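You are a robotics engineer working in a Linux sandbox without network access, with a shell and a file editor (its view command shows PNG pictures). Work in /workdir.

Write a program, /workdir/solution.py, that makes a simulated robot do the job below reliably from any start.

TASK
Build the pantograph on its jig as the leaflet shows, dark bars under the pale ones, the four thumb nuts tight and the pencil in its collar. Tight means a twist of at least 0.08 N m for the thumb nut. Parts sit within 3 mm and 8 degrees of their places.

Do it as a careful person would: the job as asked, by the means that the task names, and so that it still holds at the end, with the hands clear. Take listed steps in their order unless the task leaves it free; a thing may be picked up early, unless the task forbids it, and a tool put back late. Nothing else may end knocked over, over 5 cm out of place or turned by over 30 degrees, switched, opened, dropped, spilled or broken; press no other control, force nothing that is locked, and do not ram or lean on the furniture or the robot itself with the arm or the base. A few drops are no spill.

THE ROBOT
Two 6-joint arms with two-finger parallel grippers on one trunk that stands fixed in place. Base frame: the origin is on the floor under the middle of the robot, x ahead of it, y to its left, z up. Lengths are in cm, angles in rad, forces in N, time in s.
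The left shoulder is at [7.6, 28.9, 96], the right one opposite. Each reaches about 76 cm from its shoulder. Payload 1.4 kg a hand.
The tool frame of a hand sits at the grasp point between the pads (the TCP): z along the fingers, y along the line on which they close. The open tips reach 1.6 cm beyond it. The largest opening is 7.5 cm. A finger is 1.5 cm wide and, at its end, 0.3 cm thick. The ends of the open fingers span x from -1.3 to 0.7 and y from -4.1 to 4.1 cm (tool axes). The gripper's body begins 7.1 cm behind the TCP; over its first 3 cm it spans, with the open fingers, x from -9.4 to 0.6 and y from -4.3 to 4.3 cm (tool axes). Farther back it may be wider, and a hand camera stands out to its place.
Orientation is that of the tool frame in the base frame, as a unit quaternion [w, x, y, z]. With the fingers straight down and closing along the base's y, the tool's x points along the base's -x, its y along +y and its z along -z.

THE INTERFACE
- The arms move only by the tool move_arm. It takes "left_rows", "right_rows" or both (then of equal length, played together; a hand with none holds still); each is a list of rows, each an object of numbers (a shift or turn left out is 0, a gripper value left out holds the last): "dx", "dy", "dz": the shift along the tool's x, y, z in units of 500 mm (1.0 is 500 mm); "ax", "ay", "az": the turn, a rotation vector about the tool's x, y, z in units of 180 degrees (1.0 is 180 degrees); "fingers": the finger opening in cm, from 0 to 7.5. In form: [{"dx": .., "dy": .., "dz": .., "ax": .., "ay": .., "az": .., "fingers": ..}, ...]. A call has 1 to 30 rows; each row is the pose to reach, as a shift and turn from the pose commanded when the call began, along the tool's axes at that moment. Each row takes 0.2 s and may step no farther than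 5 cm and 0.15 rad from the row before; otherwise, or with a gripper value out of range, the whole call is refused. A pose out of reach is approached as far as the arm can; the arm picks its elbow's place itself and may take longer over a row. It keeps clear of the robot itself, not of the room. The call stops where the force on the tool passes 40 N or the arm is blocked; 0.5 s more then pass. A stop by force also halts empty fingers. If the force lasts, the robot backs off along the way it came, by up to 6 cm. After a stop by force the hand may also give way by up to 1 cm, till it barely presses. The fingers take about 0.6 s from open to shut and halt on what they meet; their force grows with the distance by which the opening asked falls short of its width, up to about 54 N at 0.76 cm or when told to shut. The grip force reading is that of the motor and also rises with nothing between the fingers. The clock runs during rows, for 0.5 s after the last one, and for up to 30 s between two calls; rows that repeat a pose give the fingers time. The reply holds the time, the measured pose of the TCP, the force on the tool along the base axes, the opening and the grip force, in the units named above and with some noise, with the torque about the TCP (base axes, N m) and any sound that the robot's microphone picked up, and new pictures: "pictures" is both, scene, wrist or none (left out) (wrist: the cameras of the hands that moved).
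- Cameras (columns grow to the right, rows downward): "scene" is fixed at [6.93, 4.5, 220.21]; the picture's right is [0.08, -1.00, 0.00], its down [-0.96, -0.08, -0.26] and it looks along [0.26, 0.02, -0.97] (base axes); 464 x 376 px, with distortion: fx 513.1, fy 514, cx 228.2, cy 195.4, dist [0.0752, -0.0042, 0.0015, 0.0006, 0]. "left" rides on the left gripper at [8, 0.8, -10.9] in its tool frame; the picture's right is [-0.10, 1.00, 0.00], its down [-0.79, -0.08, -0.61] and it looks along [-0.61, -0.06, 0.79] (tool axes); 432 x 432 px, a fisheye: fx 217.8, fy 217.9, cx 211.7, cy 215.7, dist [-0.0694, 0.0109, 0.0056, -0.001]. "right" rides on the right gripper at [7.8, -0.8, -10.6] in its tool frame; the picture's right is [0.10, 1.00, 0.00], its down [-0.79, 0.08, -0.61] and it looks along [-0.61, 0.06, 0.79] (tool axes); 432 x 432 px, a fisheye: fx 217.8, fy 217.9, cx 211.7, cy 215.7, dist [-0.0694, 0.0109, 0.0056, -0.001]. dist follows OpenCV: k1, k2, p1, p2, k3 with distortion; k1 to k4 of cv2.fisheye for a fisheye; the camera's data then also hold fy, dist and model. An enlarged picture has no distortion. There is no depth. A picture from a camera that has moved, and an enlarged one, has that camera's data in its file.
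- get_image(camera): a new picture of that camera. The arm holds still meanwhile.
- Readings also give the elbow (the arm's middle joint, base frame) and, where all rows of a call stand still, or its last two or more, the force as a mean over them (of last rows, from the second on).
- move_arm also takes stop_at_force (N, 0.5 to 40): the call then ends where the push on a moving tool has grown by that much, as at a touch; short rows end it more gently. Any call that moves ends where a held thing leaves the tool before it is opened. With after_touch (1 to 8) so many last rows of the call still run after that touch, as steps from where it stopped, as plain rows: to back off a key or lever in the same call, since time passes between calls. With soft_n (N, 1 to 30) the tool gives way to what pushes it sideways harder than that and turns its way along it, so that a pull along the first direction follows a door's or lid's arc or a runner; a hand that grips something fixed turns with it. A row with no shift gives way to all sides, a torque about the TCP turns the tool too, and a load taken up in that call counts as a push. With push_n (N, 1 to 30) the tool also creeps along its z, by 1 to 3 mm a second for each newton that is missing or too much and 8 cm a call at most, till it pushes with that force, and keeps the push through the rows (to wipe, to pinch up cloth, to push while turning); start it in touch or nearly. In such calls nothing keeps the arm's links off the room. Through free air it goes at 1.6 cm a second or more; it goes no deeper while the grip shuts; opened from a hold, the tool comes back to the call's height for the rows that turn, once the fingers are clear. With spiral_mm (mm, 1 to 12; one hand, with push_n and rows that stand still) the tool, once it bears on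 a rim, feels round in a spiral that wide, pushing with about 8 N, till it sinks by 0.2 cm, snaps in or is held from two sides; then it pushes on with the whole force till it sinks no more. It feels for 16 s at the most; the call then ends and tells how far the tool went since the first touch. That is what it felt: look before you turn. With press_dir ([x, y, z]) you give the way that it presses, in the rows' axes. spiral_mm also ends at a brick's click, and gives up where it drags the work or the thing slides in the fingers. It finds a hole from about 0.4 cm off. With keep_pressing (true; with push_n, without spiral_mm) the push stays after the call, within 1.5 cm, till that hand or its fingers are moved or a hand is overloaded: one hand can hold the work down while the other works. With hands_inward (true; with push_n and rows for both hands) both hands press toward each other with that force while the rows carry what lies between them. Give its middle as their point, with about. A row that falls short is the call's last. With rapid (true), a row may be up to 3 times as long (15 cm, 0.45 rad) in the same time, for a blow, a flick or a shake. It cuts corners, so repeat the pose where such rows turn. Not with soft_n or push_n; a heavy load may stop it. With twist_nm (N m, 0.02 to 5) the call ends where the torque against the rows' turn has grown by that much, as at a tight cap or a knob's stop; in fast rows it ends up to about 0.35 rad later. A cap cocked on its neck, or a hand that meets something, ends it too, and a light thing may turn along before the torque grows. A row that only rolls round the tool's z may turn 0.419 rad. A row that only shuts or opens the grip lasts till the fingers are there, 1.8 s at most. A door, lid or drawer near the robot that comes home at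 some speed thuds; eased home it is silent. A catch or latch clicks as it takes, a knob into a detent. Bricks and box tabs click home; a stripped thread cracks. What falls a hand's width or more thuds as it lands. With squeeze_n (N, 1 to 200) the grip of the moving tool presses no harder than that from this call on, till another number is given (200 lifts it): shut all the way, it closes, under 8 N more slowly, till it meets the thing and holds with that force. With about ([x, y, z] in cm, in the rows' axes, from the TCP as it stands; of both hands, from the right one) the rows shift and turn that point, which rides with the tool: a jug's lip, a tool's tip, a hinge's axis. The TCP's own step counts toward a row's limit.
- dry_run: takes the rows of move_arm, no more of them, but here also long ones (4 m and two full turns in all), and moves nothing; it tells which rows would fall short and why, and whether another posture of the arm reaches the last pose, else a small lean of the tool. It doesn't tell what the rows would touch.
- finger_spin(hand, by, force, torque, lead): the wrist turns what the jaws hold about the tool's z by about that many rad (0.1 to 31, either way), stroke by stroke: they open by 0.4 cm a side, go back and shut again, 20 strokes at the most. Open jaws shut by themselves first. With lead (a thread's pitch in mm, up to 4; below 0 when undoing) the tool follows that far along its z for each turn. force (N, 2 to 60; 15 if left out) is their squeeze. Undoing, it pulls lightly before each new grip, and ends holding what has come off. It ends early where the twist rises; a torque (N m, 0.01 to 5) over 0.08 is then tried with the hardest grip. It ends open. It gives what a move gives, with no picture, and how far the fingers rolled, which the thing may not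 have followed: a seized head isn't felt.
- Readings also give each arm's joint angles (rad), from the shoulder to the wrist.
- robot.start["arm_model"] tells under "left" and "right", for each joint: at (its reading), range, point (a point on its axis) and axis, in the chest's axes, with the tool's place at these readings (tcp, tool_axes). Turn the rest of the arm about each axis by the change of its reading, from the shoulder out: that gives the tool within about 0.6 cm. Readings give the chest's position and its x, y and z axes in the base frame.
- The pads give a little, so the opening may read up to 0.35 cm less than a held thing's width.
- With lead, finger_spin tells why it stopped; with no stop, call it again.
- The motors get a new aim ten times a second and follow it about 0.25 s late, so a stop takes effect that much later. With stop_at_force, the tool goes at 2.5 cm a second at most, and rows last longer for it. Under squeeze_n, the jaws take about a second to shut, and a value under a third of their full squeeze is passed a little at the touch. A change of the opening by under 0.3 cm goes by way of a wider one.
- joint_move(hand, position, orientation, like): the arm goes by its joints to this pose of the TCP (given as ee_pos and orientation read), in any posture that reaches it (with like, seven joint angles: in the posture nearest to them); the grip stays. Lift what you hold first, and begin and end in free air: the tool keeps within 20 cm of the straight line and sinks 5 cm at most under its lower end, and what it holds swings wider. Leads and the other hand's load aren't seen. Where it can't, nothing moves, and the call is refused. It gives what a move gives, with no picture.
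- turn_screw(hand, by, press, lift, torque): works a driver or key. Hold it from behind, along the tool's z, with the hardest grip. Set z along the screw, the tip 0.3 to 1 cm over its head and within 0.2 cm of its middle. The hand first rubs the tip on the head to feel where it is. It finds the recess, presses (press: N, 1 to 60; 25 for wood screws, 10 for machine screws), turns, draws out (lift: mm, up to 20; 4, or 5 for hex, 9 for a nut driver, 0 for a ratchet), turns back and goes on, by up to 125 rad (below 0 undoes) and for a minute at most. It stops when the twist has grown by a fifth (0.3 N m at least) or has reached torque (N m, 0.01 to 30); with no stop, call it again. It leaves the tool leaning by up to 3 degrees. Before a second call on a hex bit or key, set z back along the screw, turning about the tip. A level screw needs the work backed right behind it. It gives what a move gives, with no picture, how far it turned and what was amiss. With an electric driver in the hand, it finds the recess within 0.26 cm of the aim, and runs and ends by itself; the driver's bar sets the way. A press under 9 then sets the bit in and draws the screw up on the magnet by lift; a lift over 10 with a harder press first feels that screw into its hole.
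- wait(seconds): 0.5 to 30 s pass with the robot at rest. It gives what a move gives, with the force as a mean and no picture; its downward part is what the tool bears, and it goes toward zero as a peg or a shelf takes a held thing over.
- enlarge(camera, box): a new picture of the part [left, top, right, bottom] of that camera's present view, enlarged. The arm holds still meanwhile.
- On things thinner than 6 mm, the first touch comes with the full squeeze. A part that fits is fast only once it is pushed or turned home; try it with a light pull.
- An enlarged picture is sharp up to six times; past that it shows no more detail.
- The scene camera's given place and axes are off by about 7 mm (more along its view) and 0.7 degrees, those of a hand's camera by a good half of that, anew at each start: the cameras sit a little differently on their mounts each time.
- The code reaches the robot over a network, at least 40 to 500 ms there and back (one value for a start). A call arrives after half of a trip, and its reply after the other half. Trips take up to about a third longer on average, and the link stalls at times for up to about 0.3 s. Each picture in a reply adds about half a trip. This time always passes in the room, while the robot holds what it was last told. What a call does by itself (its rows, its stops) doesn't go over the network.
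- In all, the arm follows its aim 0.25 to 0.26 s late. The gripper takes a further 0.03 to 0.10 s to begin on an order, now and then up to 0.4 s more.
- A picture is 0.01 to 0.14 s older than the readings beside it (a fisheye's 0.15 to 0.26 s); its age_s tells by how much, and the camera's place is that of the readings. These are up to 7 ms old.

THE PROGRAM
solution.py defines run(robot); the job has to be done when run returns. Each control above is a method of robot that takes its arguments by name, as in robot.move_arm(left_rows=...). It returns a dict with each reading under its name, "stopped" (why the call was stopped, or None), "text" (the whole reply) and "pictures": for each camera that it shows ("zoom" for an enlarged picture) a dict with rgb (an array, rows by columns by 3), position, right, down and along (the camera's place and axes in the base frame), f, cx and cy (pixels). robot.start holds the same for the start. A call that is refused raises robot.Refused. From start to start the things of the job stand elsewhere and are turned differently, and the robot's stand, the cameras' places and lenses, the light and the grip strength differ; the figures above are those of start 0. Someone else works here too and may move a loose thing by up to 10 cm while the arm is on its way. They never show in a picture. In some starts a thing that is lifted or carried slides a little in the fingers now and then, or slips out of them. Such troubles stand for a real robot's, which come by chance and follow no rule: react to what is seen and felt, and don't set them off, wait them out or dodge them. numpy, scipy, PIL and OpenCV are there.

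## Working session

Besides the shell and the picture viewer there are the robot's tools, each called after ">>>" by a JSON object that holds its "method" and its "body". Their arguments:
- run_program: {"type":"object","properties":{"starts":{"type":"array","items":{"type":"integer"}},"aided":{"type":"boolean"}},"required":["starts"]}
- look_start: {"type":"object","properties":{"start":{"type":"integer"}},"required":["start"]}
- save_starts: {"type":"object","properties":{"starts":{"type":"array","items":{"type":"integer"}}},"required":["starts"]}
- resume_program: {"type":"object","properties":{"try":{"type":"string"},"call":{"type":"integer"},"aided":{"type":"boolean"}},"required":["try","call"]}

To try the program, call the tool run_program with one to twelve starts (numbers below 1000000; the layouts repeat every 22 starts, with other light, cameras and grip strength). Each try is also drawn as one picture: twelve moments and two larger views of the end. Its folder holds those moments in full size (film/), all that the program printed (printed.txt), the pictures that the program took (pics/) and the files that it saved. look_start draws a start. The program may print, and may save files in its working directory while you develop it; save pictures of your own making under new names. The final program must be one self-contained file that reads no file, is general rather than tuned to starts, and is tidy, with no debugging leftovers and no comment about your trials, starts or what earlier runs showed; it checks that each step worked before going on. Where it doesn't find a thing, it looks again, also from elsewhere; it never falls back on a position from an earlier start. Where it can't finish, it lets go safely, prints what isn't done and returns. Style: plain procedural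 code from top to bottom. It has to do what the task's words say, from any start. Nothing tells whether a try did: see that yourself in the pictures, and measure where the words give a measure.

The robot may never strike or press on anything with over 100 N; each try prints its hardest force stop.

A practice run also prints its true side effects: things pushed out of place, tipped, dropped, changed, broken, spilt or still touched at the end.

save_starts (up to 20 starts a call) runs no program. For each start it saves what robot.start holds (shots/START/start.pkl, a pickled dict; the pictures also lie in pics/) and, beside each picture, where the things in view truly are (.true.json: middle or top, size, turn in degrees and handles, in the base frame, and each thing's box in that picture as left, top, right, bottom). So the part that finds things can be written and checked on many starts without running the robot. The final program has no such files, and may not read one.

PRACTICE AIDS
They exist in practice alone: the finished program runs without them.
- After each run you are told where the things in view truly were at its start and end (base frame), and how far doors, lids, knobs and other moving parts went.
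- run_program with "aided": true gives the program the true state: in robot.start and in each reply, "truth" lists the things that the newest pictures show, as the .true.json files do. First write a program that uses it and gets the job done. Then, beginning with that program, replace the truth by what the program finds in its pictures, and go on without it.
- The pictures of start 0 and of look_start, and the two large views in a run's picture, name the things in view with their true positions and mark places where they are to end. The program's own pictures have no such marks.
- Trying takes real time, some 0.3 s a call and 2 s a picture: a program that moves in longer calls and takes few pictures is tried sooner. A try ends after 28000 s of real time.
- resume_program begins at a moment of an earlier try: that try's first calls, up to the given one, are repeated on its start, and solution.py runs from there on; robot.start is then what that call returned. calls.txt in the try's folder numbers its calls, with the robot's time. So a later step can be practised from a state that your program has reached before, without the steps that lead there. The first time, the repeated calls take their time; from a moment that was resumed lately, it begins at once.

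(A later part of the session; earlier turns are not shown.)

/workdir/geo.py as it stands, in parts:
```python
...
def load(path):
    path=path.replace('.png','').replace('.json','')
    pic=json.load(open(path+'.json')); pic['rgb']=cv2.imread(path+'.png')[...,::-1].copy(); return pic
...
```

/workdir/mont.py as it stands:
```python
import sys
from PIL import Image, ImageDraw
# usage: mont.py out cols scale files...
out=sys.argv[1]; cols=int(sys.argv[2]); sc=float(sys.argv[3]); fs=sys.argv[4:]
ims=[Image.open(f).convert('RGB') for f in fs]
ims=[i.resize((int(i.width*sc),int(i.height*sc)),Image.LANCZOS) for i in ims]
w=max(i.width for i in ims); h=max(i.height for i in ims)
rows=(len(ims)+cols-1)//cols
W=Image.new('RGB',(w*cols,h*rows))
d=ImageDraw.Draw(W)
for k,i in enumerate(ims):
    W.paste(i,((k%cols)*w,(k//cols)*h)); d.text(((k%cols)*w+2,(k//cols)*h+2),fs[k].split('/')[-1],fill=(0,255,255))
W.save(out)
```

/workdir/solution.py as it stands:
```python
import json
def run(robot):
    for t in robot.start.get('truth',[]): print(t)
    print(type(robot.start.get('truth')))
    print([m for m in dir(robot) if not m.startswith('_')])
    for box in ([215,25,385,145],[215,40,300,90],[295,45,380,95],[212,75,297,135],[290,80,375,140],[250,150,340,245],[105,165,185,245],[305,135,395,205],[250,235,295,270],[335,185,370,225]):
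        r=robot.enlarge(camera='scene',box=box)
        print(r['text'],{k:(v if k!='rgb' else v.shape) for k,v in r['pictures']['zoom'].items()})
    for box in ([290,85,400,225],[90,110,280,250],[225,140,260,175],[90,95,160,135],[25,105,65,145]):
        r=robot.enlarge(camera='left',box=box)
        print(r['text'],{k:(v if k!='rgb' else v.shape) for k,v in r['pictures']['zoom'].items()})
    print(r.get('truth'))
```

View /workdir/tmp/a.png

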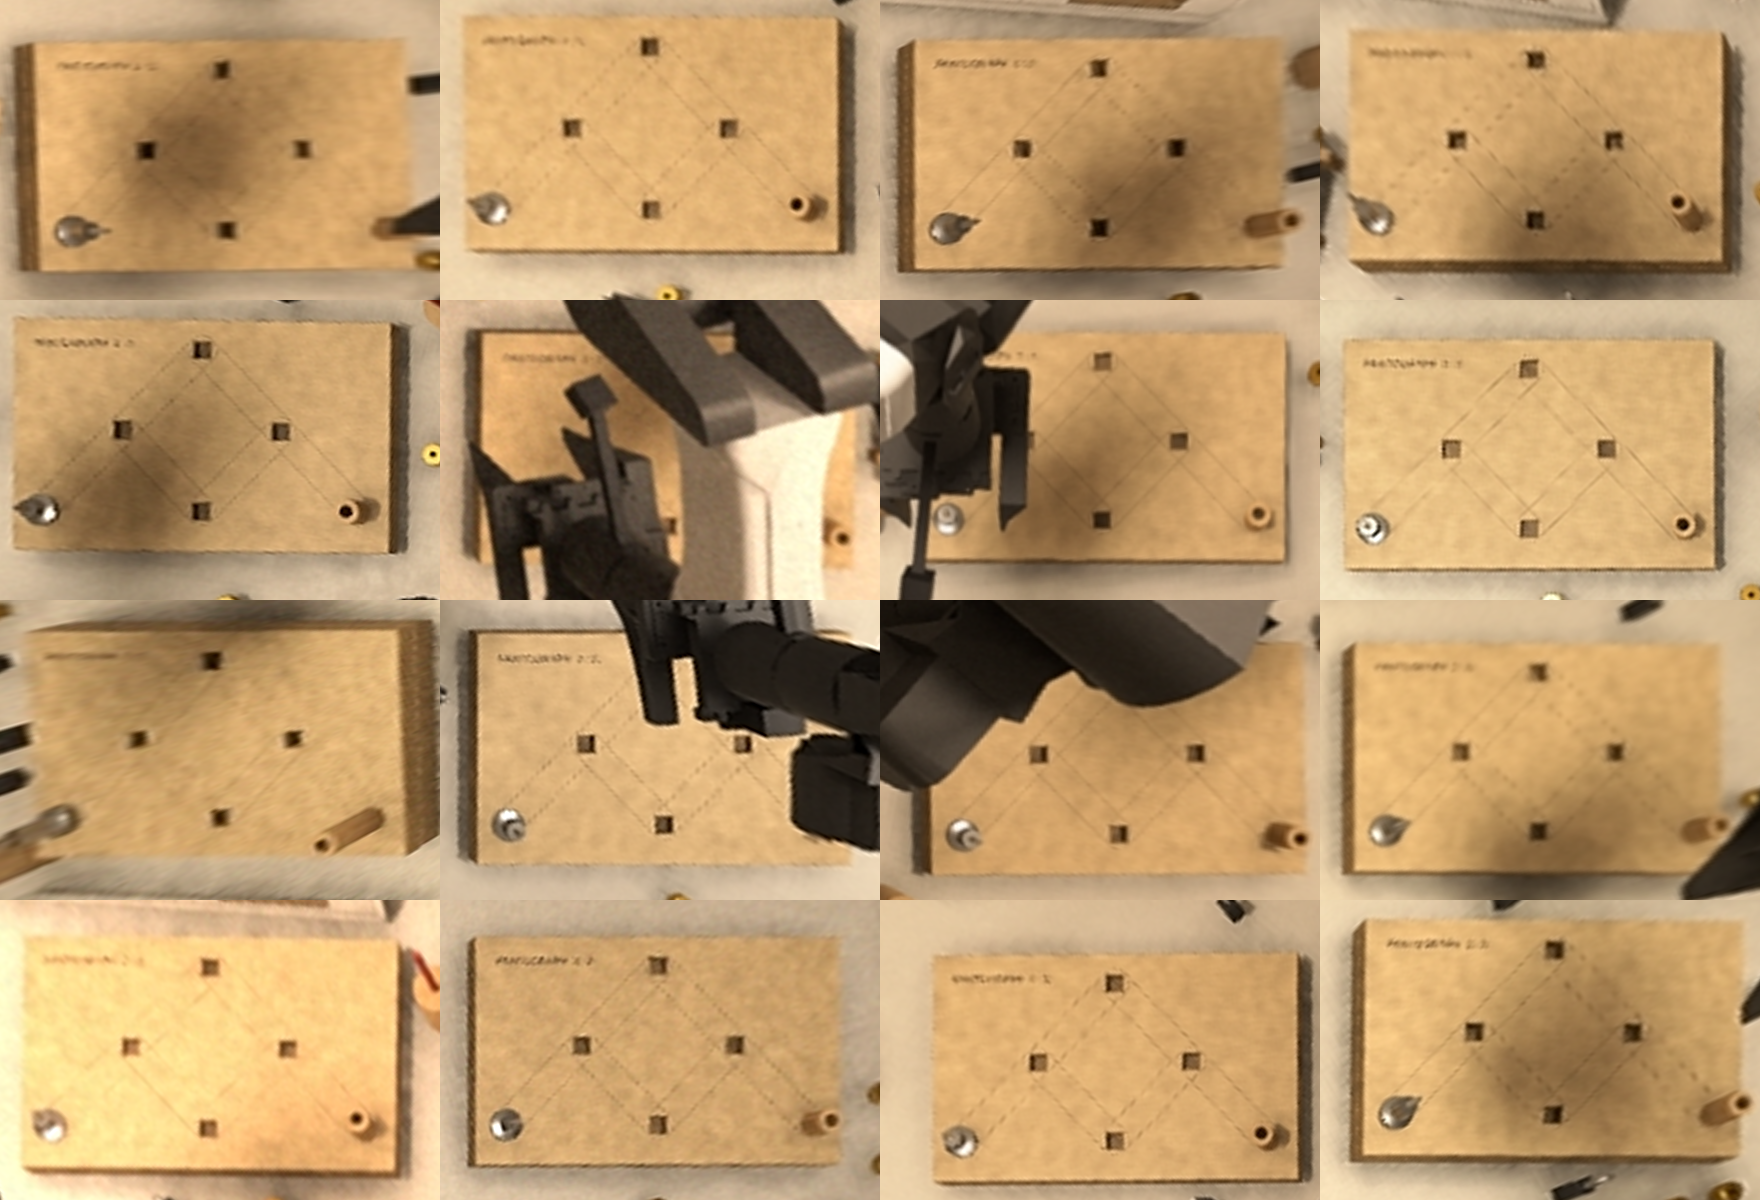

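```bash
cd /workdir && cat > exp_head.py <<'EOF'
import numpy as np, cv2, pickle, time
from scipy.spatial.transform import Rotation as Rot
inv=np.linalg.inv
def pose(R,p):
    T=np.eye(4); T[:3,:3]=R; T[:3,3]=p; return T
def rz(a): return Rot.from_rotvec([0,0,a]).as_matrix()
def ry(a): return Rot.from_rotvec([0,a,0]).as_matrix()
def rx(a): return Rot.from_rotvec([a,0,0]).as_matrix()
def apply(T,P): return np.asarray(P,float)@T[:3,:3].T+T[:3,3]
def down(yaw,tilt=0): return rz(np.radians(yaw))@ry(np.pi-np.radians(tilt))
def cam_pose(pic):
    R=np.array([pic['right'],pic['down'],pic['along']],float).T
    return pose(Rot.from_matrix(R).as_matrix(),pic['position'])
def project(pic,P):
    P=np.asarray(P,float); x,y,z=P[...,0],P[...,1],P[...,2]
    m=pic.get('model')
    if m=='fisheye':
        r=np.hypot(x,y)+1e-12; th=np.arctan2(r,z); k=pic['dist']; t2=th*th
        s=th*(1+t2*(k[0]+t2*(k[1]+t2*(k[2]+t2*k[3]))))/r
        a,b=x*s,y*s
    else:
        z=np.maximum(z,1e-3); a,b=x/z,y/z
        if m=='radial':
            k=pic['dist']; r2=a*a+b*b; s=1+r2*(k[0]+r2*(k[1]+r2*k[4]))
            a,b=a*s+2*k[2]*a*b+k[3]*(r2+2*a*a), b*s+k[2]*(r2+2*b*b)+2*k[3]*a*b
    return np.stack([pic['f']*a+pic['cx'],pic.get('fy',pic['f'])*b+pic['cy']],-1)
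LOG=[]; S={}
def read(r,h):
    q=list(r[h+'_orientation']); return pose(Rot.from_quat(q[1:]+q[:1]).as_matrix(),r[h+'_ee_pos'])
def call(name,tag='',**kw):
    t0=time.time()
    r=getattr(S['robot'],name)(**kw)
    if 'left_ee_pos' in r or 'right_ee_pos' in r: S['last']={**S['last'],**r}
    LOG.append(dict(name=name,tag=tag,kw=kw,r=dict(r),cmd={h:S[h].copy() for h in('left','right')},wall=time.time()-t0,last={k:v for k,v in S['last'].items() if k!='pictures'}))
    return r
def begin(robot):
    S['robot']=robot; S['last']=robot.start
    for h in('left','right'): S[h]=read(robot.start,h)
    LOG.append(dict(name='start',tag='',kw={},r=dict(robot.start),cmd={h:S[h].copy() for h in('left','right')},wall=0,last={k:v for k,v in S['last'].items() if k!='pictures'}))
def row(T0,T,f=None):
    D=inv(T0)@T; v=Rot.from_matrix(D[:3,:3]).as_rotvec()/np.pi; p=D[:3,3]/50
    d=dict(dx=p[0],dy=p[1],dz=p[2],ax=v[0],ay=v[1],az=v[2]); d={k:float(x) for k,x in d.items()}
    if f is not None: d['fingers']=f
    return d
def go(h,T,f=None,step=4.0,hold=0,tag='',**kw):
    T0=S[h]; w=Rot.from_matrix(T0[:3,:3].T@T[:3,:3]).as_rotvec(); d=T[:3,3]-T0[:3,3]
    n=int(max(1,np.ceil(np.linalg.norm(d)/step),np.ceil(np.linalg.norm(w)/0.13)))
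    rows=[row(T0,pose(T0[:3,:3]@Rot.from_rotvec(w*k/n).as_matrix(),T0[:3,3]+d*k/n),f) for k in range(1,n+1)]
    rows+=[rows[-1]]*hold
    S[h]=T.copy()
    r=call('move_arm',tag,**{h+'_rows':rows},**kw)
    M=read(r,h); e=M[:3,3]-T[:3,3]; a=np.degrees(Rot.from_matrix(M[:3,:3]@T[:3,:3].T).as_rotvec())
    print(len(LOG)-1,h,tag,T[:3,3].round(2),'err',e.round(2),a.round(1),'F',r[h+'_ft_force'],r[h+'_ft_torque'],'w',r[h+'_grip_width'],r[h+'_finger_force'],r['stopped'])
    return r
def zoom_at(cam,pic,P,half,tag=''):
    uv=project(pic,apply(inv(cam_pose(pic)),P)); H,W=pic['rgb'].shape[:2]
    u=np.clip(uv[0],half,W-half); v=np.clip(uv[1],half*H/W,H-half*H/W)
    return call('enlarge',tag,camera=cam,box=[int(u-half),int(v-half*H/W),int(u+half),int(v+half*H/W)])
def run(robot):
    begin(robot)
    try: body(robot)
    finally: pickle.dump(LOG,open('log.pkl','wb'))
EOF
cat exp_head.py > solution.py; cat >> solution.py <<'EOF'
def body(robot):
    tr=robot.start['truth']; sc=robot.start['pictures']['scene']
    j=[t for t in tr if 'jig' in t['name']][0]; J=pose(rz(np.radians(j['yaw'])),[*j['centre'][:2],74])
    for p in ([-12,-6,2],[0,-6,2],[12,-6,2],[-12,6,2],[0,6,2],[12,6,2],[0,0,2]): zoom_at('scene',sc,apply(J,p),40,'jig')
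    rng=np.random.default_rng(0)
    for h,sg in(('right',-1),('left',1)):
        home=S[h].copy(); base=np.array([6,30*sg])
        for k in range(26):
            while True:
                p=np.array([*(np.array(j['centre'][:2])+rng.uniform([-10,-18],[12,18])),rng.uniform(84,94)])
                tilt=rng.uniform(-5,40); d=p[:2]-base; roll=rng.uniform(-70,70) if tilt<15 else rng.uniform(-25,25)
                R=down(np.degrees(np.arctan2(d[1],d[0]))+roll,tilt)
                wr=p-24*R[:,2]-4.4*R[:,0]
                if np.hypot(np.linalg.norm(wr[:2]-base)-2,wr[2]-96)<49: break
            r=go(h,pose(R,p),f=7.5,hold=2,pictures='wrist',tag='cal')
            if k==0: print(r['text'])
        go(h,pose(S[h][:3,:3],S[h][:3,3]*[1,1,0]+[0,0,95]))
        go(h,home)
EOF
```

```text
(no output)
```

>>> {"method": "run_program", "body": {"starts": [10,32], "aided": true}}

```text
start 10: the program ran to its end; ended at 121 s after 63 calls; force stops 0; side effects: none; picture: runs/005_start10/film.png
truly, at the start (base frame, cm): pantograph jig middle [45.7, -3.0, 76.5], turned -90.0 degrees; pivot post middle [54.3, -36.1, 76.3], turned 42.0 degrees; pivot post middle [33.0, -31.7, 76.3], turned -53.0 degrees; pivot post middle [65.1, -34.3, 76.3], turned -60.0 degrees; pivot post middle [58.9, -34.8, 76.3], turned 132.0 degrees; long dark bar middle [50.3, 25.8, 75.7], turned 8.0 degrees; short dark bar middle [48.9, 35.7, 75.7], turned 8.0 degrees; short pale bar middle [51.0, 20.9, 75.7], turned 8.0 degrees; long pale bar middle [49.6, 30.8, 76.4], turned 8.0 degrees; red pencil stub middle [49.7, -28.3, 78.7], turned 80.0 degrees; thumb nut middle [31.6, -25.1, 74.7], turned -138.0 degrees; thumb nut middle [30.7, -5.1, 74.7], turned 93.0 degrees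; thumb nut middle [55.3, -40.0, 74.7], turned -84.0 degrees; thumb nut middle [37.9, -36.5, 74.7], turned -148.0 degrees; address label middle [49.2, 54.5, 81.5], turned -90.0 degrees; bar rest middle [50.0, 28.3, 74.7], turned -82.0 degrees
truly, at the end (base frame, cm): pantograph jig middle [45.7, -3.0, 76.5], turned -90.0 degrees; pivot post middle [54.3, -36.1, 76.3], turned 42.0 degrees; pivot post middle [33.0, -31.7, 76.3], turned -53.0 degrees; pivot post middle [65.1, -34.3, 76.3], turned -60.0 degrees; pivot post middle [58.9, -34.8, 76.3], turned 132.0 degrees; long dark bar middle [50.3, 25.8, 75.7], turned 8.0 degrees; short dark bar middle [48.9, 35.7, 75.7], turned 8.0 degrees; short pale bar middle [51.0, 20.9, 75.7], turned 8.0 degrees; long pale bar middle [49.6, 30.8, 76.4], turned 8.0 degrees; red pencil stub middle [49.7, -28.3, 78.7], turned 80.0 degrees; thumb nut middle [31.6, -25.1, 74.7], turned -138.0 degrees; thumb nut middle [30.7, -5.1, 74.7], turned 93.0 degrees; thumb nut middle [55.3, -40.0, 74.7], turned -84.0 degrees; thumb nut middle [37.9, -36.5, 74.7], turned -148.0 degrees; address label middle [49.2, 54.5, 81.5], turned -90.0 degrees; bar rest middle [50.0, 28.3, 74.7], turned -82.0 degrees
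 0.52 -0.74] [ 2.   0.3 -0.1] F [3.3, -2.3, 0.2] [0.13, 0.0, -0.02] w 7.5 0.1 None
45 left cal [45.65 -6.79 86.32] err [ 0.04 -0.02  0.72] [-1.1 -0.7 -1. ] F [-3.0, 3.5, -0.7] [-0.02, -0.01, -0.06] w 7.5 0.1 None
46 left cal [54.11  6.27 90.91] err [-0.38  0.06 -1.66] [ 1.1  2.3 -1.2] F [3.8, -1.1, -0.3] [0.01, 0.07, -0.04] w 7.5 0.0 None
47 left cal [39.64  5.94 84.87] err [ 0.53 -0.13 -0.93] [ 0.7 -0.3  1.1] F [2.8, -1.9, -1.0] [-0.03, -0.05, 0.02] w 7.5 0.0 None
48 left cal [40.15 12.76 84.95] err [-0.27 -0.35  0.26] [-1.2 -0.5  0.4] F [-3.4, 2.0, -0.2] [-0.07, -0.03, 0.03] w 7.5 0.0 None
49 left cal [44.81  1.11 90.94] err [-1.02  0.53 -2.15] [ 2.   3.5 -1.1] F [-0.9, -0.3, -0.7] [0.05, 0.03, -0.02] w 7.5 0.1 None
50 left cal [48.1  12.72 87.88] err [0.24 0.16 0.45] [ 0.4 -1.5 -0.9] F [-2.6, 0.8, 0.4] [0.04, -0.05, 0.0] w 7.5 0.0 None
51 left cal [37.49 10.51 93.42] err [ 0.21  0.27 -0.63] [1.2 0.6 1.2] F [3.5, -1.9, 1.2] [0.06, 0.0, 0.02] w 7.5 0.0 None
52 left cal [52.47  1.11 87.24] err [-0.9  -0.06  0.48] [-0.1  0.9 -1.4] F [-4.6, 3.1, -0.8] [-0.01, 0.05, -0.04] w 7.5 0.1 None
53 left cal [41.52 10.04 86.71] err [-0.29 -0.39 -0.9 ] [ 0.5  1.7 -1.6] F [2.5, -1.9, 0.4] [0.01, 0.03, -0.07] w 7.5 0.1 None
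54 left cal [37.38 -1.77 85.66] err [-0.44  0.85  0.12] [1.1 0.2 1.1] F [-3.1, 2.0, 0.7] [0.04, 0.02, 0.05] w 7.5 0.1 None
55 left cal [41.9  12.37 88.17] err [-0.22 -0.2   0.4 ] [-0.9 -0.5 -1.5] F [-3.8, 1.6, -1.1] [-0.09, -0.05, -0.02] w 7.5 0.2 None
56 left cal [50.31  2.77 84.85] err [-0.33  0.21  0.77] [-1.1  0.3  0.5] F [-4.0, 2.3, -0.2] [-0.05, 0.03, -0.01] w 7.5 0.1 None
57 left cal [46.37  4.51 87.17] err [-0.16  0.13 -1.09] [1.4 1.5 0.9] F [3.6, -2.4, -0.3] [0.04, 0.03, 0.06] w 7.5 0.0 None
58 left cal [35.84  4.96 90.77] err [ 0.28 -0.63 -0.23] [-0.8 -0.1 -1.1] F [1.6, -1.1, 0.0] [-0.05, -0.05, -0.04] w 7.5 0.1 None
59 left cal [39.31  3.81 87.56] err [-0.26 -0.33  0.68] [-0.2 -0.1 -1.5] F [1.4, -0.8, 0.7] [0.06, 0.03, -0.05] w 7.5 0.1 None
60 left cal [41.72 12.77 84.25] err [-0.24 -0.12  0.37] [-0.5 -0.9  0.4] F [-3.8, 1.5, -0.3] [-0.02, -0.04, 0.01] w 7.5 0.0 None
61 left cal [36.31  2.97 86.2 ] err [-0.25  0.12 -0.73] [ 0.8  1.6 -1.4] F [3.1, -1.4, 0.5] [0.04, 0.03, -0.04] w 7.5 0.1 None
62 left  [36.31  2.97 95.  ] err [ 0.49 -0.49 -1.1 ] [-0.9 -0.2 -1. ] F [-0.2, 0.4, -1.3] [-0.03, 0.01, -0.04] w 7.5 0.2 None
63 left  [29.04 41.19 95.67] err [ 0.21 -0.33 -0.19] [-0.1 -1.   1.6] F [-1.9, -1.1, -1.5] [-0.12, -0.06, 0.07] w 7.5 0.1 None

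start 32: the program ran to its end; ended at 151 s after 63 calls; force stops 0; side effects: none; picture: runs/005_start32/film.png
truly, at the start (base frame, cm): pantograph jig middle [45.7, -3.0, 76.5], turned -90.0 degrees; pivot post middle [54.3, -36.1, 76.3], turned 42.0 degrees; pivot post middle [33.0, -31.7, 76.3], turned -53.0 degrees; pivot post middle [65.1, -34.3, 76.3], turned -60.0 degrees; pivot post middle [58.9, -34.8, 76.3], turned 132.0 degrees; long dark bar middle [50.3, 25.8, 75.7], turned 8.0 degrees; short dark bar middle [48.9, 35.7, 75.7], turned 8.0 degrees; short pale bar middle [51.0, 20.9, 75.7], turned 8.0 degrees; long pale bar middle [49.6, 30.8, 76.4], turned 8.0 degrees; red pencil stub middle [49.7, -28.3, 78.7], turned 80.0 degrees; thumb nut middle [31.6, -25.1, 74.7], turned -138.0 degrees; thumb nut middle [30.7, -5.1, 74.7], turned 93.0 degrees; thumb nut middle [55.3, -40.0, 74.7], turned -84.0 degrees; thumb nut middle [37.9, -36.5, 74.7], turned -148.0 degrees; address label middle [49.2, 54.5, 81.5], turned -90.0 degrees; bar rest middle [50.0, 28.3, 74.7], turned -82.0 degrees
truly, at the end (base frame, cm): pantograph jig middle [45.7, -3.0, 76.5], turned -90.0 degrees; pivot post middle [54.3, -36.1, 76.3], turned 42.0 degrees; pivot post middle [33.0, -31.7, 76.3], turned -53.0 degrees; pivot post middle [65.1, -34.3, 76.3], turned -60.0 degrees; pivot post middle [58.9, -34.8, 76.3], turned 132.0 degrees; long dark bar middle [50.3, 25.8, 75.7], turned 8.0 degrees; short dark bar middle [48.9, 35.7, 75.7], turned 8.0 degrees; short pale bar middle [51.0, 20.9, 75.7], turned 8.0 degrees; long pale bar middle [49.6, 30.8, 76.4], turned 8.0 degrees; red pencil stub middle [49.7, -28.3, 78.7], turned 80.0 degrees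; thumb nut middle [31.6, -25.1, 74.7], turned -138.0 degrees; thumb nut middle [30.7, -5.1, 74.7], turned 93.0 degrees; thumb nut middle [55.3, -40.0, 74.7], turned -84.0 degrees; thumb nut middle [37.9, -36.5, 74.7], turned -148.0 degrees; address label middle [49.2, 54.5, 81.5], turned -90.0 degrees; bar rest middle [50.0, 28.3, 74.7], turned -82.0 degrees
0.7 0.3] F [3.2, -1.1, -1.0] [0.04, -0.02, 0.0] w 7.51 0.0 None
45 left cal [45.65 -6.79 86.32] err [ 0.24 -0.04  0.9 ] [-1.4 -0.9 -0.8] F [-2.4, 3.4, -0.7] [-0.04, -0.06, -0.04] w 7.51 0.1 None
46 left cal [54.11  6.27 90.91] err [-0.32  0.06 -1.69] [ 1.2  2.3 -1. ] F [3.9, -3.0, 0.6] [-0.01, 0.07, -0.04] w 7.51 0.0 None
47 left cal [39.64  5.94 84.87] err [ 0.58  0.19 -0.96] [ 0.6 -0.1  1.3] F [3.0, -2.5, -0.4] [0.01, -0.03, 0.01] w 7.51 0.2 None
48 left cal [40.15 12.76 84.95] err [-0.12 -0.29  0.37] [-1.4 -0.8  0.8] F [-3.5, 2.4, -0.6] [-0.04, 0.0, 0.06] w 7.51 0.0 None
49 left cal [44.81  1.11 90.94] err [-0.79  0.57 -1.88] [ 1.8  3.2 -0.8] F [0.6, -1.5, -1.3] [0.01, 0.06, -0.03] w 7.51 0.0 None
50 left cal [48.1  12.72 87.88] err [0.1  0.37 0.5 ] [ 0.8 -1.4 -0.8] F [-4.6, 1.3, -1.1] [0.03, -0.06, -0.05] w 7.51 0.1 None
51 left cal [37.49 10.51 93.42] err [ 0.35  0.36 -0.59] [1.1 0.5 1.4] F [3.3, -2.1, -0.2] [0.03, 0.01, 0.03] w 7.51 0.0 None
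52 left cal [52.47  1.11 87.24] err [-0.92  0.07  0.44] [-0.   0.8 -1.4] F [-5.0, 2.9, -0.7] [-0.02, 0.08, -0.06] w 7.51 0.1 None
53 left cal [41.52 10.04 86.71] err [-0.32 -0.24 -0.87] [ 0.5  1.9 -1.3] F [3.0, -2.2, -0.1] [0.05, 0.05, -0.05] w 7.51 0.1 None
54 left cal [37.38 -1.77 85.66] err [-0.38  0.95  0.05] [1.3 0.4 1.4] F [-1.9, 1.6, -1.0] [0.06, -0.01, 0.04] w 7.51 0.1 None
55 left cal [41.9  12.37 88.17] err [-0.16 -0.16  0.29] [-0.9 -0.7 -1. ] F [-3.8, 2.2, -1.4] [0.0, -0.02, -0.03] w 7.51 0.0 None
56 left cal [50.31  2.77 84.85] err [-0.43  0.26  0.44] [-0.8  0.5  0.5] F [-4.3, 2.1, -0.9] [-0.02, 0.0, 0.04] w 7.51 0.1 None
57 left cal [46.37  4.51 87.17] err [-0.24  0.15 -1.23] [1.4 1.7 1.1] F [3.4, -1.8, -0.4] [0.05, 0.01, 0.02] w 7.51 0.0 None
58 left cal [35.84  4.96 90.77] err [ 0.52 -0.49 -0.22] [-0.6 -0.2 -1.2] F [1.3, -1.6, -0.2] [-0.04, -0.02, -0.04] w 7.51 0.0 None
59 left cal [39.31  3.81 87.56] err [-0.06 -0.25  0.81] [-0.1  0.  -1.3] F [-0.3, -0.6, 2.3] [0.04, 0.05, -0.03] w 7.51 0.1 None
60 left cal [41.72 12.77 84.25] err [-0.08 -0.07  0.45] [-0.3 -1.1  0.4] F [-4.1, 2.1, -0.3] [0.01, -0.01, 0.04] w 7.51 0.0 None
61 left cal [36.31  2.97 86.2 ] err [-0.24  0.1  -0.83] [ 1.1  1.6 -0.9] F [2.9, -3.0, 0.1] [0.0, 0.05, -0.02] w 7.51 0.0 None
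62 left  [36.31  2.97 95.  ] err [ 0.56 -0.45 -1.13] [-0.6 -0.3 -0.6] F [-0.1, 0.1, -0.7] [-0.07, 0.01, -0.04] w 7.51 0.0 None
63 left  [29.05 41.16 95.67] err [ 0.14 -0.29 -0.19] [ 0.1 -1.4  1.6] F [-1.8, -0.3, -1.0] [-0.07, -0.07, 0.05] w 7.51 0.1 None
```

```bash
cd /workdir; ls runs; d=$(ls -d runs/*start10 | tail -1); ls $d; cat $d/printed.txt | head -80
```

```text
002_start1
004_start0
005_start10
005_start32
calls.txt
film
film.png
log.pkl
pics
printed.txt
solution.py
8 right cal [ 36.32 -16.53  90.71] err [-1.   -0.29  0.04] [-0.4  1.4  0.8] F [-2.6, -0.9, -0.3] [-0.01, 0.04, 0.03] w 7.5 0.0 None
t: 3.9
left_ee_pos: [29.02, 41.2, 95.67]
left_orientation: [-0.015, -0.008, 1.0, 0.003]
left_ft_force: [-0.3, -0.1, 0.0]
left_mean force: [0.15, -0.07, -0.05]
left_ft_torque: [-0.02, 0.01, -0.02]
left_grip_width: 7.5
left_finger_force: 0.1
left_joint angles: [-0.38, 0.12, 0.0, 1.796, 1.25, 1.587, -0.365]
left_elbow: [10.78, 31.91, 122.19]
right_ee_pos: [35.32, -16.82, 90.75]
right_orientation: [0.189, -0.257, 0.946, 0.055]
right_ft_force: [-2.6, -0.9, -0.3]
right_mean force: [-1.74, -0.89, -0.63]
right_ft_torque: [-0.01, 0.04, 0.03]
right_grip_width: 7.5
right_finger_force: 0.0
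right_joint angles: [0.408, 0.037, 0.0, 2.086, 0.627, 1.515, -0.112]
right_elbow: [8.68, -28.82, 122.4]
right joints allow a turn about the tool's z of: [2.269, -1.92]
chest position: [-0.01, 0.01, 95.99]
chest axes: [[1.0, 0.0, 0.0], [0.0, 1.0, 0.0], [0.0, 0.0, 1.0]]
9 right cal [50.85 -7.   85.35] err [ 0.14 -0.31  0.34] [ 0.4 -0.4  0.6] F [-1.7, -1.4, 0.0] [0.02, 0.05, 0.04] w 7.5 0.0 None
10 right cal [42.53 -3.51 92.89] err [ 0.05  0.32 -0.1 ] [-0.4  0.5  1.1] F [2.3, 1.3, 0.7] [-0.03, 0.04, 0.05] w 7.5 0.1 None
11 right cal [48.27 -9.41 89.94] err [0.05 0.06 0.67] [-0.4 -1.2  1. ] F [-5.3, -1.5, -1.3] [-0.02, -0.05, 0.02] w 7.5 0.0 None
12 right cal [39.01 -4.79 91.96] err [ 0.54  0.44 -0.82] [0.4 0.7 0.7] F [4.1, 2.3, 0.9] [0.0, 0.0, 0.03] w 7.5 0.0 None
13 right cal [ 44.6  -13.85  84.91] err [-0.17 -0.09 -0.88] [-1.   1.6 -0.9] F [2.8, 1.7, 0.1] [0.0, 0.0, -0.04] w 7.5 0.0 None
14 right cal [45.06  1.33 93.95] err [-0.54 -0.9  -1.2 ] [-1.6  1.7 -1.1] F [-1.3, -0.5, -1.3] [0.01, -0.03, -0.05] w 7.5 0.0 None
15 right cal [52.37 -3.09 89.29] err [-0.23 -0.1   0.44] [ 0.3 -0.9  0.8] F [-3.9, -2.3, -0.5] [0.03, -0.07, 0.02] w 7.5 0.1 None
16 right cal [ 56.76 -15.64  93.73] err [ 0.02 -0.18 -1.57] [-0.4  1.4 -1.2] F [1.1, 1.0, -1.5] [0.0, -0.05, -0.08] w 7.5 0.1 None
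17 right cal [ 46.26 -12.63  92.02] err [-0.04  0.42 -0.62] [-0.5  1.7  1.2] F [3.1, 1.0, 0.3] [0.0, 0.07, 0.07] w 7.5 0.0 None
18 right cal [43.27 -5.51 93.66] err [ 0.06 -0.15  0.41] [-0.3 -1.1  0.4] F [-4.0, -2.3, -2.0] [0.0, -0.06, 0.05] w 7.5 0.0 None
19 right cal [44.78  8.45 90.27] err [-0.53 -0.36  0.54] [-0.   0.6 -0.9] F [-1.8, -1.9, 0.3] [0.01, 0.02, -0.02] w 7.5 0.1 None
20 right cal [35.92 -7.86 84.79] err [-0.23 -0.07 -0.54] [-1.3  1.1  0.8] F [1.7, 2.8, -0.4] [-0.04, 0.06, 0.02] w 7.5 0.1 None
21 right cal [44.08 -5.53 88.89] err [-0.55 -0.32  0.4 ] [-0.6  0.5 -1.1] F [-2.9, -0.4, 0.4] [-0.03, 0.02, -0.01] w 7.5 0.0 None
22 right cal [ 42.49 -11.29  92.63] err [ 0.42  0.74 -0.18] [ 0.5 -0.5  1.2] F [1.7, 1.5, -0.6] [0.03, -0.01, 0.04] w 7.5 0.0 None
23 right cal [ 54.64 -12.1   85.41] err [-0.02  0.17  0.55] [-0.  -0.9 -0.8] F [-4.2, -2.0, -1.4] [0.01, -0.04, -0.01] w 7.5 0.1 None
24 right cal [39.38 -6.76 93.1 ] err [ 0.56  0.59 -0.14] [ 0.7 -0.4  1. ] F [2.0, 1.2, 0.1] [0.02, -0.07, 0.03] w 7.5 0.1 None
25 right cal [39.97 -2.06 89.23] err [-0.12 -0.04  0.62] [ 1.5 -0.1 -1.1] F [-2.7, -4.3, -1.6] [0.03, 0.02, -0.05] w 7.5 0.0 None
26 right cal [ 48.27 -20.77  91.73] err [-0.07  0.19 -0.67] [-0.7  1.7  1. ] F [3.3, 0.4, -0.4] [-0.04, 0.07, 0.04] w 7.5 0.1 None
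27 right cal [ 42.73 -14.25  90.73] err [-0.32  0.14  0.2 ] [ 1.  -0.4 -0.8] F [-4.7, -2.3, -1.3] [0.05, -0.06, -0.03] w 7.5 0.1 None
28 right cal [39.6  -7.03 84.63] err [-0.13  0.03 -0.7 ] [-0.5  1.6  1. ] F [2.4, 2.4, -0.4] [-0.02, 0.09, 0.02] w 7.5 0.1 None
29 right cal [44.39 10.45 88.72] err [ 0.43 -0.28  0.8 ] [ 0.7 -0.8 -1.7] F [-3.6, -3.7, -0.9] [0.0, -0.03, -0.02] w 7.5 0.0 None
30 right cal [49.65 -3.12 85.64] err [0.44 0.49 1.06] [ 1.2 -1.4  1. ] F [-0.9, -1.7, -0.1] [0.02, -0.05, 0.03] w 7.5 0.1 None
31 right cal [51.34 -4.43 89.07] err [-0.32  0.43 -1.92] [-0.6  1.8  1.4] F [0.9, 1.3, -0.6] [0.03, -0.06, 0.07] w 7.5 0.1 None
32 right cal [ 48.43 -13.9   92.08] err [-0.3  -0.07 -1.92] [-1.4  1.9 -0.8] F [-0.7, -0.7, -1.8] [0.01, -0.01, -0.05] w 7.5 0.1 None
33 right cal [44.1  -9.28 93.94] err [ 0.04  0.17 -0.46] [-0.4  1.2  1.2] F [2.8, 2.6, 2.4] [-0.02, 0.08, 0.08] w 7.5 0.1 None
34 right  [44.1  -9.28 95.  ] err [-0.07  0.11 -1.4 ] [-0.4  1.1  0.9] F [0.5, 0.7, -1.0] [0.03, -0.04, 0.02] w 7.5 0.1 None
35 right  [ 22.27 -50.7  100.26] err [ 0.24  0.29 -0.2 ] [-0.  -1.4 -1.5] F [-1.7, 0.8, -1.9] [0.04, -0.11, -0.06] w 7.5 0.0 None
36 left cal [45.   10.59 84.87] err [-1.05  0.04  0.08] [ 0.1  1.5 -0.9] F [-2.8, 1.8, 0.0] [0.0, 0.03, -0.03] w 7.5 0.0 None
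t: 62.0
left_ee_pos: [43.95, 10.63, 84.95]
left_orientation: [0.218, 0.109, 0.969, -0.027]
left_ft_force: [-2.8, 1.8, 0.0]
left_mean force: [-2.62, 1.33, 0.0]
left_ft_torque: [0.0, 0.03, -0.03]
left_grip_width: 7.5
left_finger_force: 0.0
left_joint angles: [0.489, 0.461, 0.0, 1.803, 0.447, 1.679, 0.243]
left_elbow: [18.1, 23.51, 119.6]
right_ee_pos: [22.25, -50.43, 100.11]
right_orientation: [0.007, 0.011, 1.0, 0.002]
right_ft_force: [-1.0, 2.6, -2.2]
right_mean force: [-1.81, 1.94, -1.69]
right_ft_torque: [-0.02, -0.04, -0.03]
right_grip_width: 7.5
right_finger_force: 0.0
right_joint angles: [-0.789, 0.066, 0.0, 1.67, 1.396, 1.559, -0.766]
right_elbow: [8.7, -32.7, 122.3]
left joints allow a turn about the tool's z of: [2.269, -1.745]
chest position: [-0.01, 0.01, 95.99]
chest axes: [[1.0, 0.0, 0.0], [0.0, 1.0, 0.0], [0.0, 0.0, 1.0]]
37 left cal [52.08  9.67 85.39] err [-0.22 -0.4   0.65] [-0.9 -0.8 -1.3] F [-4.0, 2.3, -0.4] [0.01, -0.03, -0.07] w 7.5 0.1 None
38 left cal [57.3   9.38 88.24] err [-0.79 -0.03  0.58] [-0.   0.9 -1.4] F [-2.9, 1.7, -0.3] [-0.01, 0.05, -0.05] w 7.5 0.0 None
39 left cal [46.78  6.12 93.14] err [0.16 0.37 0.19] [-0.  -0.8  1.3] F [-3.5, 2.9, -0.9] [-0.01, -0.05, 0.04] w 7.5 0.0 None
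40 left cal [53.87 -1.84 92.13] err [0.29 0.31 1.68] [-0.6 -0.8  1.6] F [-0.4, 0.8, 0.9] [0.05, 0.05, 0.04] w 7.5 0.1 None
41 left cal [38.5   5.14 86.8 ] err [ 0.43 -0.2  -1.12] [ 0.9  0.2 -1.2] F [3.0, -1.7, -0.9] [0.03, -0.04, -0.01] w 7.5 0.1 None
42 left cal [35.97  4.67 91.17] err [ 0.26  0.31 -0.4 ] [1.2 1.  1.5] F [2.6, -1.4, 0.8] [0.03, 0.02, 0.05] w 7.5 0.0 None
43 left cal [42.58  4.77 93.01] err [-0.03 -0.03  0.63] [-0.1 -1.4  0.6] F [-4.2, 3.9, -0.6] [-0.02, -0.04, 0.05] w 7.5 0.1 None
```

```bash
cd /workdir && cat >> geo.py <<'EOF'
J6=[0,1,3,4,5,6]
def read(r,h):
    q=list(r[h+'_orientation']); return pose(Rot.from_quat(q[1:]+q[:1]).as_matrix(),r[h+'_ee_pos'])
def arm_of(start,h):
    m=start['arm_model'][h]; ax=np.array(m['axis'])[J6]; ax/=np.linalg.norm(ax,axis=1,keepdims=True)
    return dict(at=np.array(m['at'])[J6],axis=ax,point=np.array(m['point'])[J6]+[0,0,96],rng=np.array(m['range'])[J6],
      T0=pose(Rot.from_matrix(np.array(m['tool_axes']).T).as_matrix(),np.array(m['tcp'])+[0,0,96]))
def fk(a,q,jac=False):
    T=np.eye(4); A=[];P=[]
    for i in range(6):
        A.append(T[:3,:3]@a['axis'][i]); P.append(apply(T,a['point'][i]))
        R=cv2.Rodrigues(a['axis'][i]*(q[i]-a['at'][i]))[0]
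        T=T@pose(R,a['point'][i]-R@a['point'][i])
    T=T@a['T0']
    if not jac: return T
    A=np.array(A);P=np.array(P)
    return T,np.vstack([np.cross(A,T[:3,3]-P).T,A.T]),A,P
def diff(T1,T0): return np.r_[T1[:3,3]-T0[:3,3],Rot.from_matrix(T1[:3,:3]@T0[:3,:3].T).as_rotvec()]
def ik(a,T,q):
    q=q.copy()
    for _ in range(20):
        M,J,_,_=fk(a,q,True); d=np.linalg.solve(J,diff(T,M)); q+=d
        if abs(d).max()<1e-7: break
    return q
np.set_printoptions(suppress=True,linewidth=200,precision=3)
EOF
python3 -c "
from geo import *
for run in ('005_start10','005_start32'):
  L=pickle.load(open(f'runs/{run}/log.pkl','rb'))
  print([round(l['wall'],1) for l in L])
  for h in ('right','left'):
    a=arm_of(L[0]['r'],h); prev=None; E=[]
    for l in L:
        if l['name']=='move_arm' and h+'_rows' in l['kw']:
            q=np.array(l['r'][h+'_joint angles'])[J6]; M=read(l['r'],h)
            qc=ik(a,l['cmd'][h],q); E.append(diff(M,fk(a,q))*[1,1,1,57.3,57.3,57.3])
            if prev is not None and run=='005_start10' and h=='right': print(np.degrees(q-qc).round(2),np.degrees(qc-prev).round(0),E[-1].round(2))
            prev=qc
    print(np.mean(E,0),np.std(E,0))
"
```

```text
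[0, 1.1, 0.5, 0.7, 0.7, 0.6, 0.5, 0.6, 5.4, 3.9, 2.9, 3.6, 4.0, 4.2, 2.8, 3.0, 3.6, 3.3, 3.4, 3.3, 3.6, 3.2, 3.8, 3.5, 4.0, 5.5, 6.1, 4.4, 3.8, 4.5, 4.2, 3.4, 4.5, 4.0, 1.3, 4.8, 6.3, 3.1, 3.5, 4.3, 4.4, 4.8, 4.9, 4.6, 3.7, 4.7, 4.0, 4.7, 4.1, 3.7, 4.7, 7.7, 5.4, 3.8, 4.1, 4.8, 3.9, 3.3, 3.2, 2.8, 4.6, 3.5, 1.6, 4.4]
[-0.53 -0.82  0.66 -0.43 -0.68 -0.97] [  4.  37. -38.  -2.   2.   5.] [ 0.01  0.01 -0.05  0.    0.06 -0.01]
[ 0.03  0.94 -1.26  0.83 -0.68 -0.98] [ 10. -23.  21.  -7.   6.   8.] [-0.06  0.05 -0.01 -0.02  0.06 -0.1 ]
[ 0.35 -1.09  0.43 -0.26  0.69 -0.72] [-12.  32. -49.  44.  -2.   8.] [ 0.03  0.02 -0.   -0.02 -0.1   0.1 ]
[-0.23  2.32 -1.74 -0.27 -0.72 -0.94] [  8. -13.  18.   2.   2.  45.] [ 0.    0.06  0.04  0.05  0.02 -0.02]
[ 0.14  1.83 -0.96  0.98  0.53  0.86] [-11.  -8.  29. -40.  -1. -49.] [ 0.01 -0.02  0.01 -0.07 -0.01 -0.01]
[-0.26 -0.02  1.64  0.74  0.6   0.57] [ 16.  -1. -14.  -1.  -2.  -8.] [ 0.04  0.03 -0.07  0.01 -0.   -0.05]
[ 0.06 -1.78  2.36 -1.5  -0.17 -0.71] [ -9.  17. -19.  10.   1.   2.] [ 0.03 -0.01 -0.    0.04 -0.05 -0.  ]
[-0.1   1.54  0.6  -0.85  0.68  1.02] [-17.  -7.   3.   0. -13. -19.] [-0.02  0.03  0.04  0.01  0.01  0.07]
[ 0.3   1.89 -1.71  1.53 -0.8  -0.63] [ 12. -21.  35. -17.  18.  26.] [-0.   -0.02  0.03 -0.04 -0.04 -0.08]
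[ 0.15 -0.93  0.5  -0.43  0.68 -0.59] [  8.  14. -29.  31.  -4.   1.] [-0.   -0.03 -0.06 -0.03  0.03 -0.02]
[ 0.09 -1.34  0.75  1.12  0.28  0.99] [ 12.   9.  -0. -26.   0.  -6.] [-0.04  0.03  0.01  0.03  0.   -0.03]
[ 0.26  1.39 -0.8   1.2  -0.02 -0.7 ] [ -8. -22.  41.  -6.   0.   5.] [ 0.06 -0.    0.05  0.05 -0.2  -0.07]
[ 0.24 -1.33  0.42  1.44  0.93  0.87] [ -7.   3.  -9.  -8. -15. -24.] [-0.02  0.01 -0.04 -0.04  0.02 -0.09]
[ 0.43  1.13 -0.68 -1.12 -0.55 -0.58] [-3. -9.  1. 11. 10. 12.] [-0.02  0.03 -0.01  0.04  0.09 -0.05]
[ 0.35 -1.15  0.97 -0.85  0.82  0.94] [ -8.  36. -40.  14.  -4. -10.] [-0.02  0.02 -0.02 -0.05  0.07  0.02]
[ 0.03  1.08 -1.17 -0.63 -0.7  -0.76] [ 15. -25.  21.   9.   3.   7.] [ 0.02  0.02 -0.06 -0.07 -0.05 -0.  ]
[-0.33 -1.7   1.17 -0.77 -0.99  0.75] [ 10.  24. -29.  26.   2. -58.] [-0.02 -0.03 -0.05 -0.11  0.1  -0.05]
[ 0.23  1.53 -1.27  1.54 -0.11 -0.76] [-33. -33.  50. -56.  -4.  58.] [-0.01  0.05 -0.04  0.03  0.07  0.08]
[-0.03 -1.47  1.75 -1.11 -0.65  0.91] [ 13.  23. -38.  50.   3.  -6.] [-0.03  0.02 -0.02  0.06  0.01  0.11]
[-0.12  1.56 -0.91  0.77 -0.91 -0.73] [ 12. -14.  38. -46.  11.  30.] [ 0.01 -0.02  0.01  0.    0.04  0.06]
[-0.33 -1.29  0.94 -0.93  0.84  1.05] [  8.  23. -43.  11. -19. -32.] [ 0.02  0.01  0.02 -0.06  0.09 -0.06]
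[ 0.1  -0.75 -0.67 -0.36 -0.62 -0.76] [-13.  -0.   4.   6.  13.  21.] [ 0.04 -0.01  0.01  0.04 -0.04 -0.07]
[ 0.31  2.3  -0.1  -0.53 -0.91 -0.79] [-1. -4. -1.  0.  7. 11.] [-0.02  0.04 -0.02 -0.05 -0.01 -0.03]
[ 0.24  1.86  1.15 -0.88  0.86  0.89] [-11.  -5.  -2.  20. -18. -43.] [ 0.01  0.04  0.   -0.03  0.02  0.  ]
[-0.04  1.43 -1.3   1.11 -0.68 -0.99] [  8. -18.  26. -22.   7.  25.] [-0.02  0.04 -0.01  0.07  0.08  0.01]
[-0.04  1.49  0.92 -1.1  -0.68 -0.71] [ 0. -0. -2.  2.  0.  0.] [ 0.01  0.03  0.05  0.06 -0.13  0.04]
[ 0.05 -0.89  1.19 -1.3  -0.95  1.53] [-74. -13.   2.  42.  -0. -45.] [ 0.01 -0.02  0.    0.01  0.01 -0.01]
[ 0.002  0.014 -0.007 -0.005  0.002 -0.011] [0.026 0.027 0.032 0.047 0.071 0.055]
[-0.004  0.002  0.006 -0.008 -0.027 -0.009] [0.027 0.026 0.031 0.042 0.057 0.052]
[0, 1.3, 1.5, 1.6, 1.6, 1.4, 1.3, 1.4, 4.0, 5.0, 2.9, 2.9, 4.7, 4.5, 4.8, 2.8, 3.6, 4.2, 3.8, 4.0, 4.9, 4.2, 3.9, 4.5, 4.4, 6.5, 6.7, 4.6, 4.6, 5.2, 5.6, 3.8, 5.1, 4.5, 2.1, 5.5, 7.2, 3.6, 4.2, 4.2, 4.5, 6.2, 5.3, 6.0, 5.0, 4.6, 4.6, 4.9, 4.5, 3.9, 5.5, 8.4, 5.5, 4.0, 4.4, 4.7, 4.6, 4.0, 3.9, 3.3, 5.1, 4.7, 2.4, 4.7]
[ 0.005 -0.011 -0.003  0.005  0.008  0.003] [0.025 0.035 0.043 0.076 0.081 0.068]
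[ 0.001  0.006 -0.    -0.027  0.009 -0.009] [0.03  0.028 0.029 0.048 0.061 0.068]
```

```bash
cd /workdir && python3 mont.py tmp/a.png 4 1.1 $(ls runs/005_start10/pics/*right.png | sed -n 2,9p) $(ls runs/005_start32/pics/*left.png | sed -n 2,5p)
```

```text
(no output)
```

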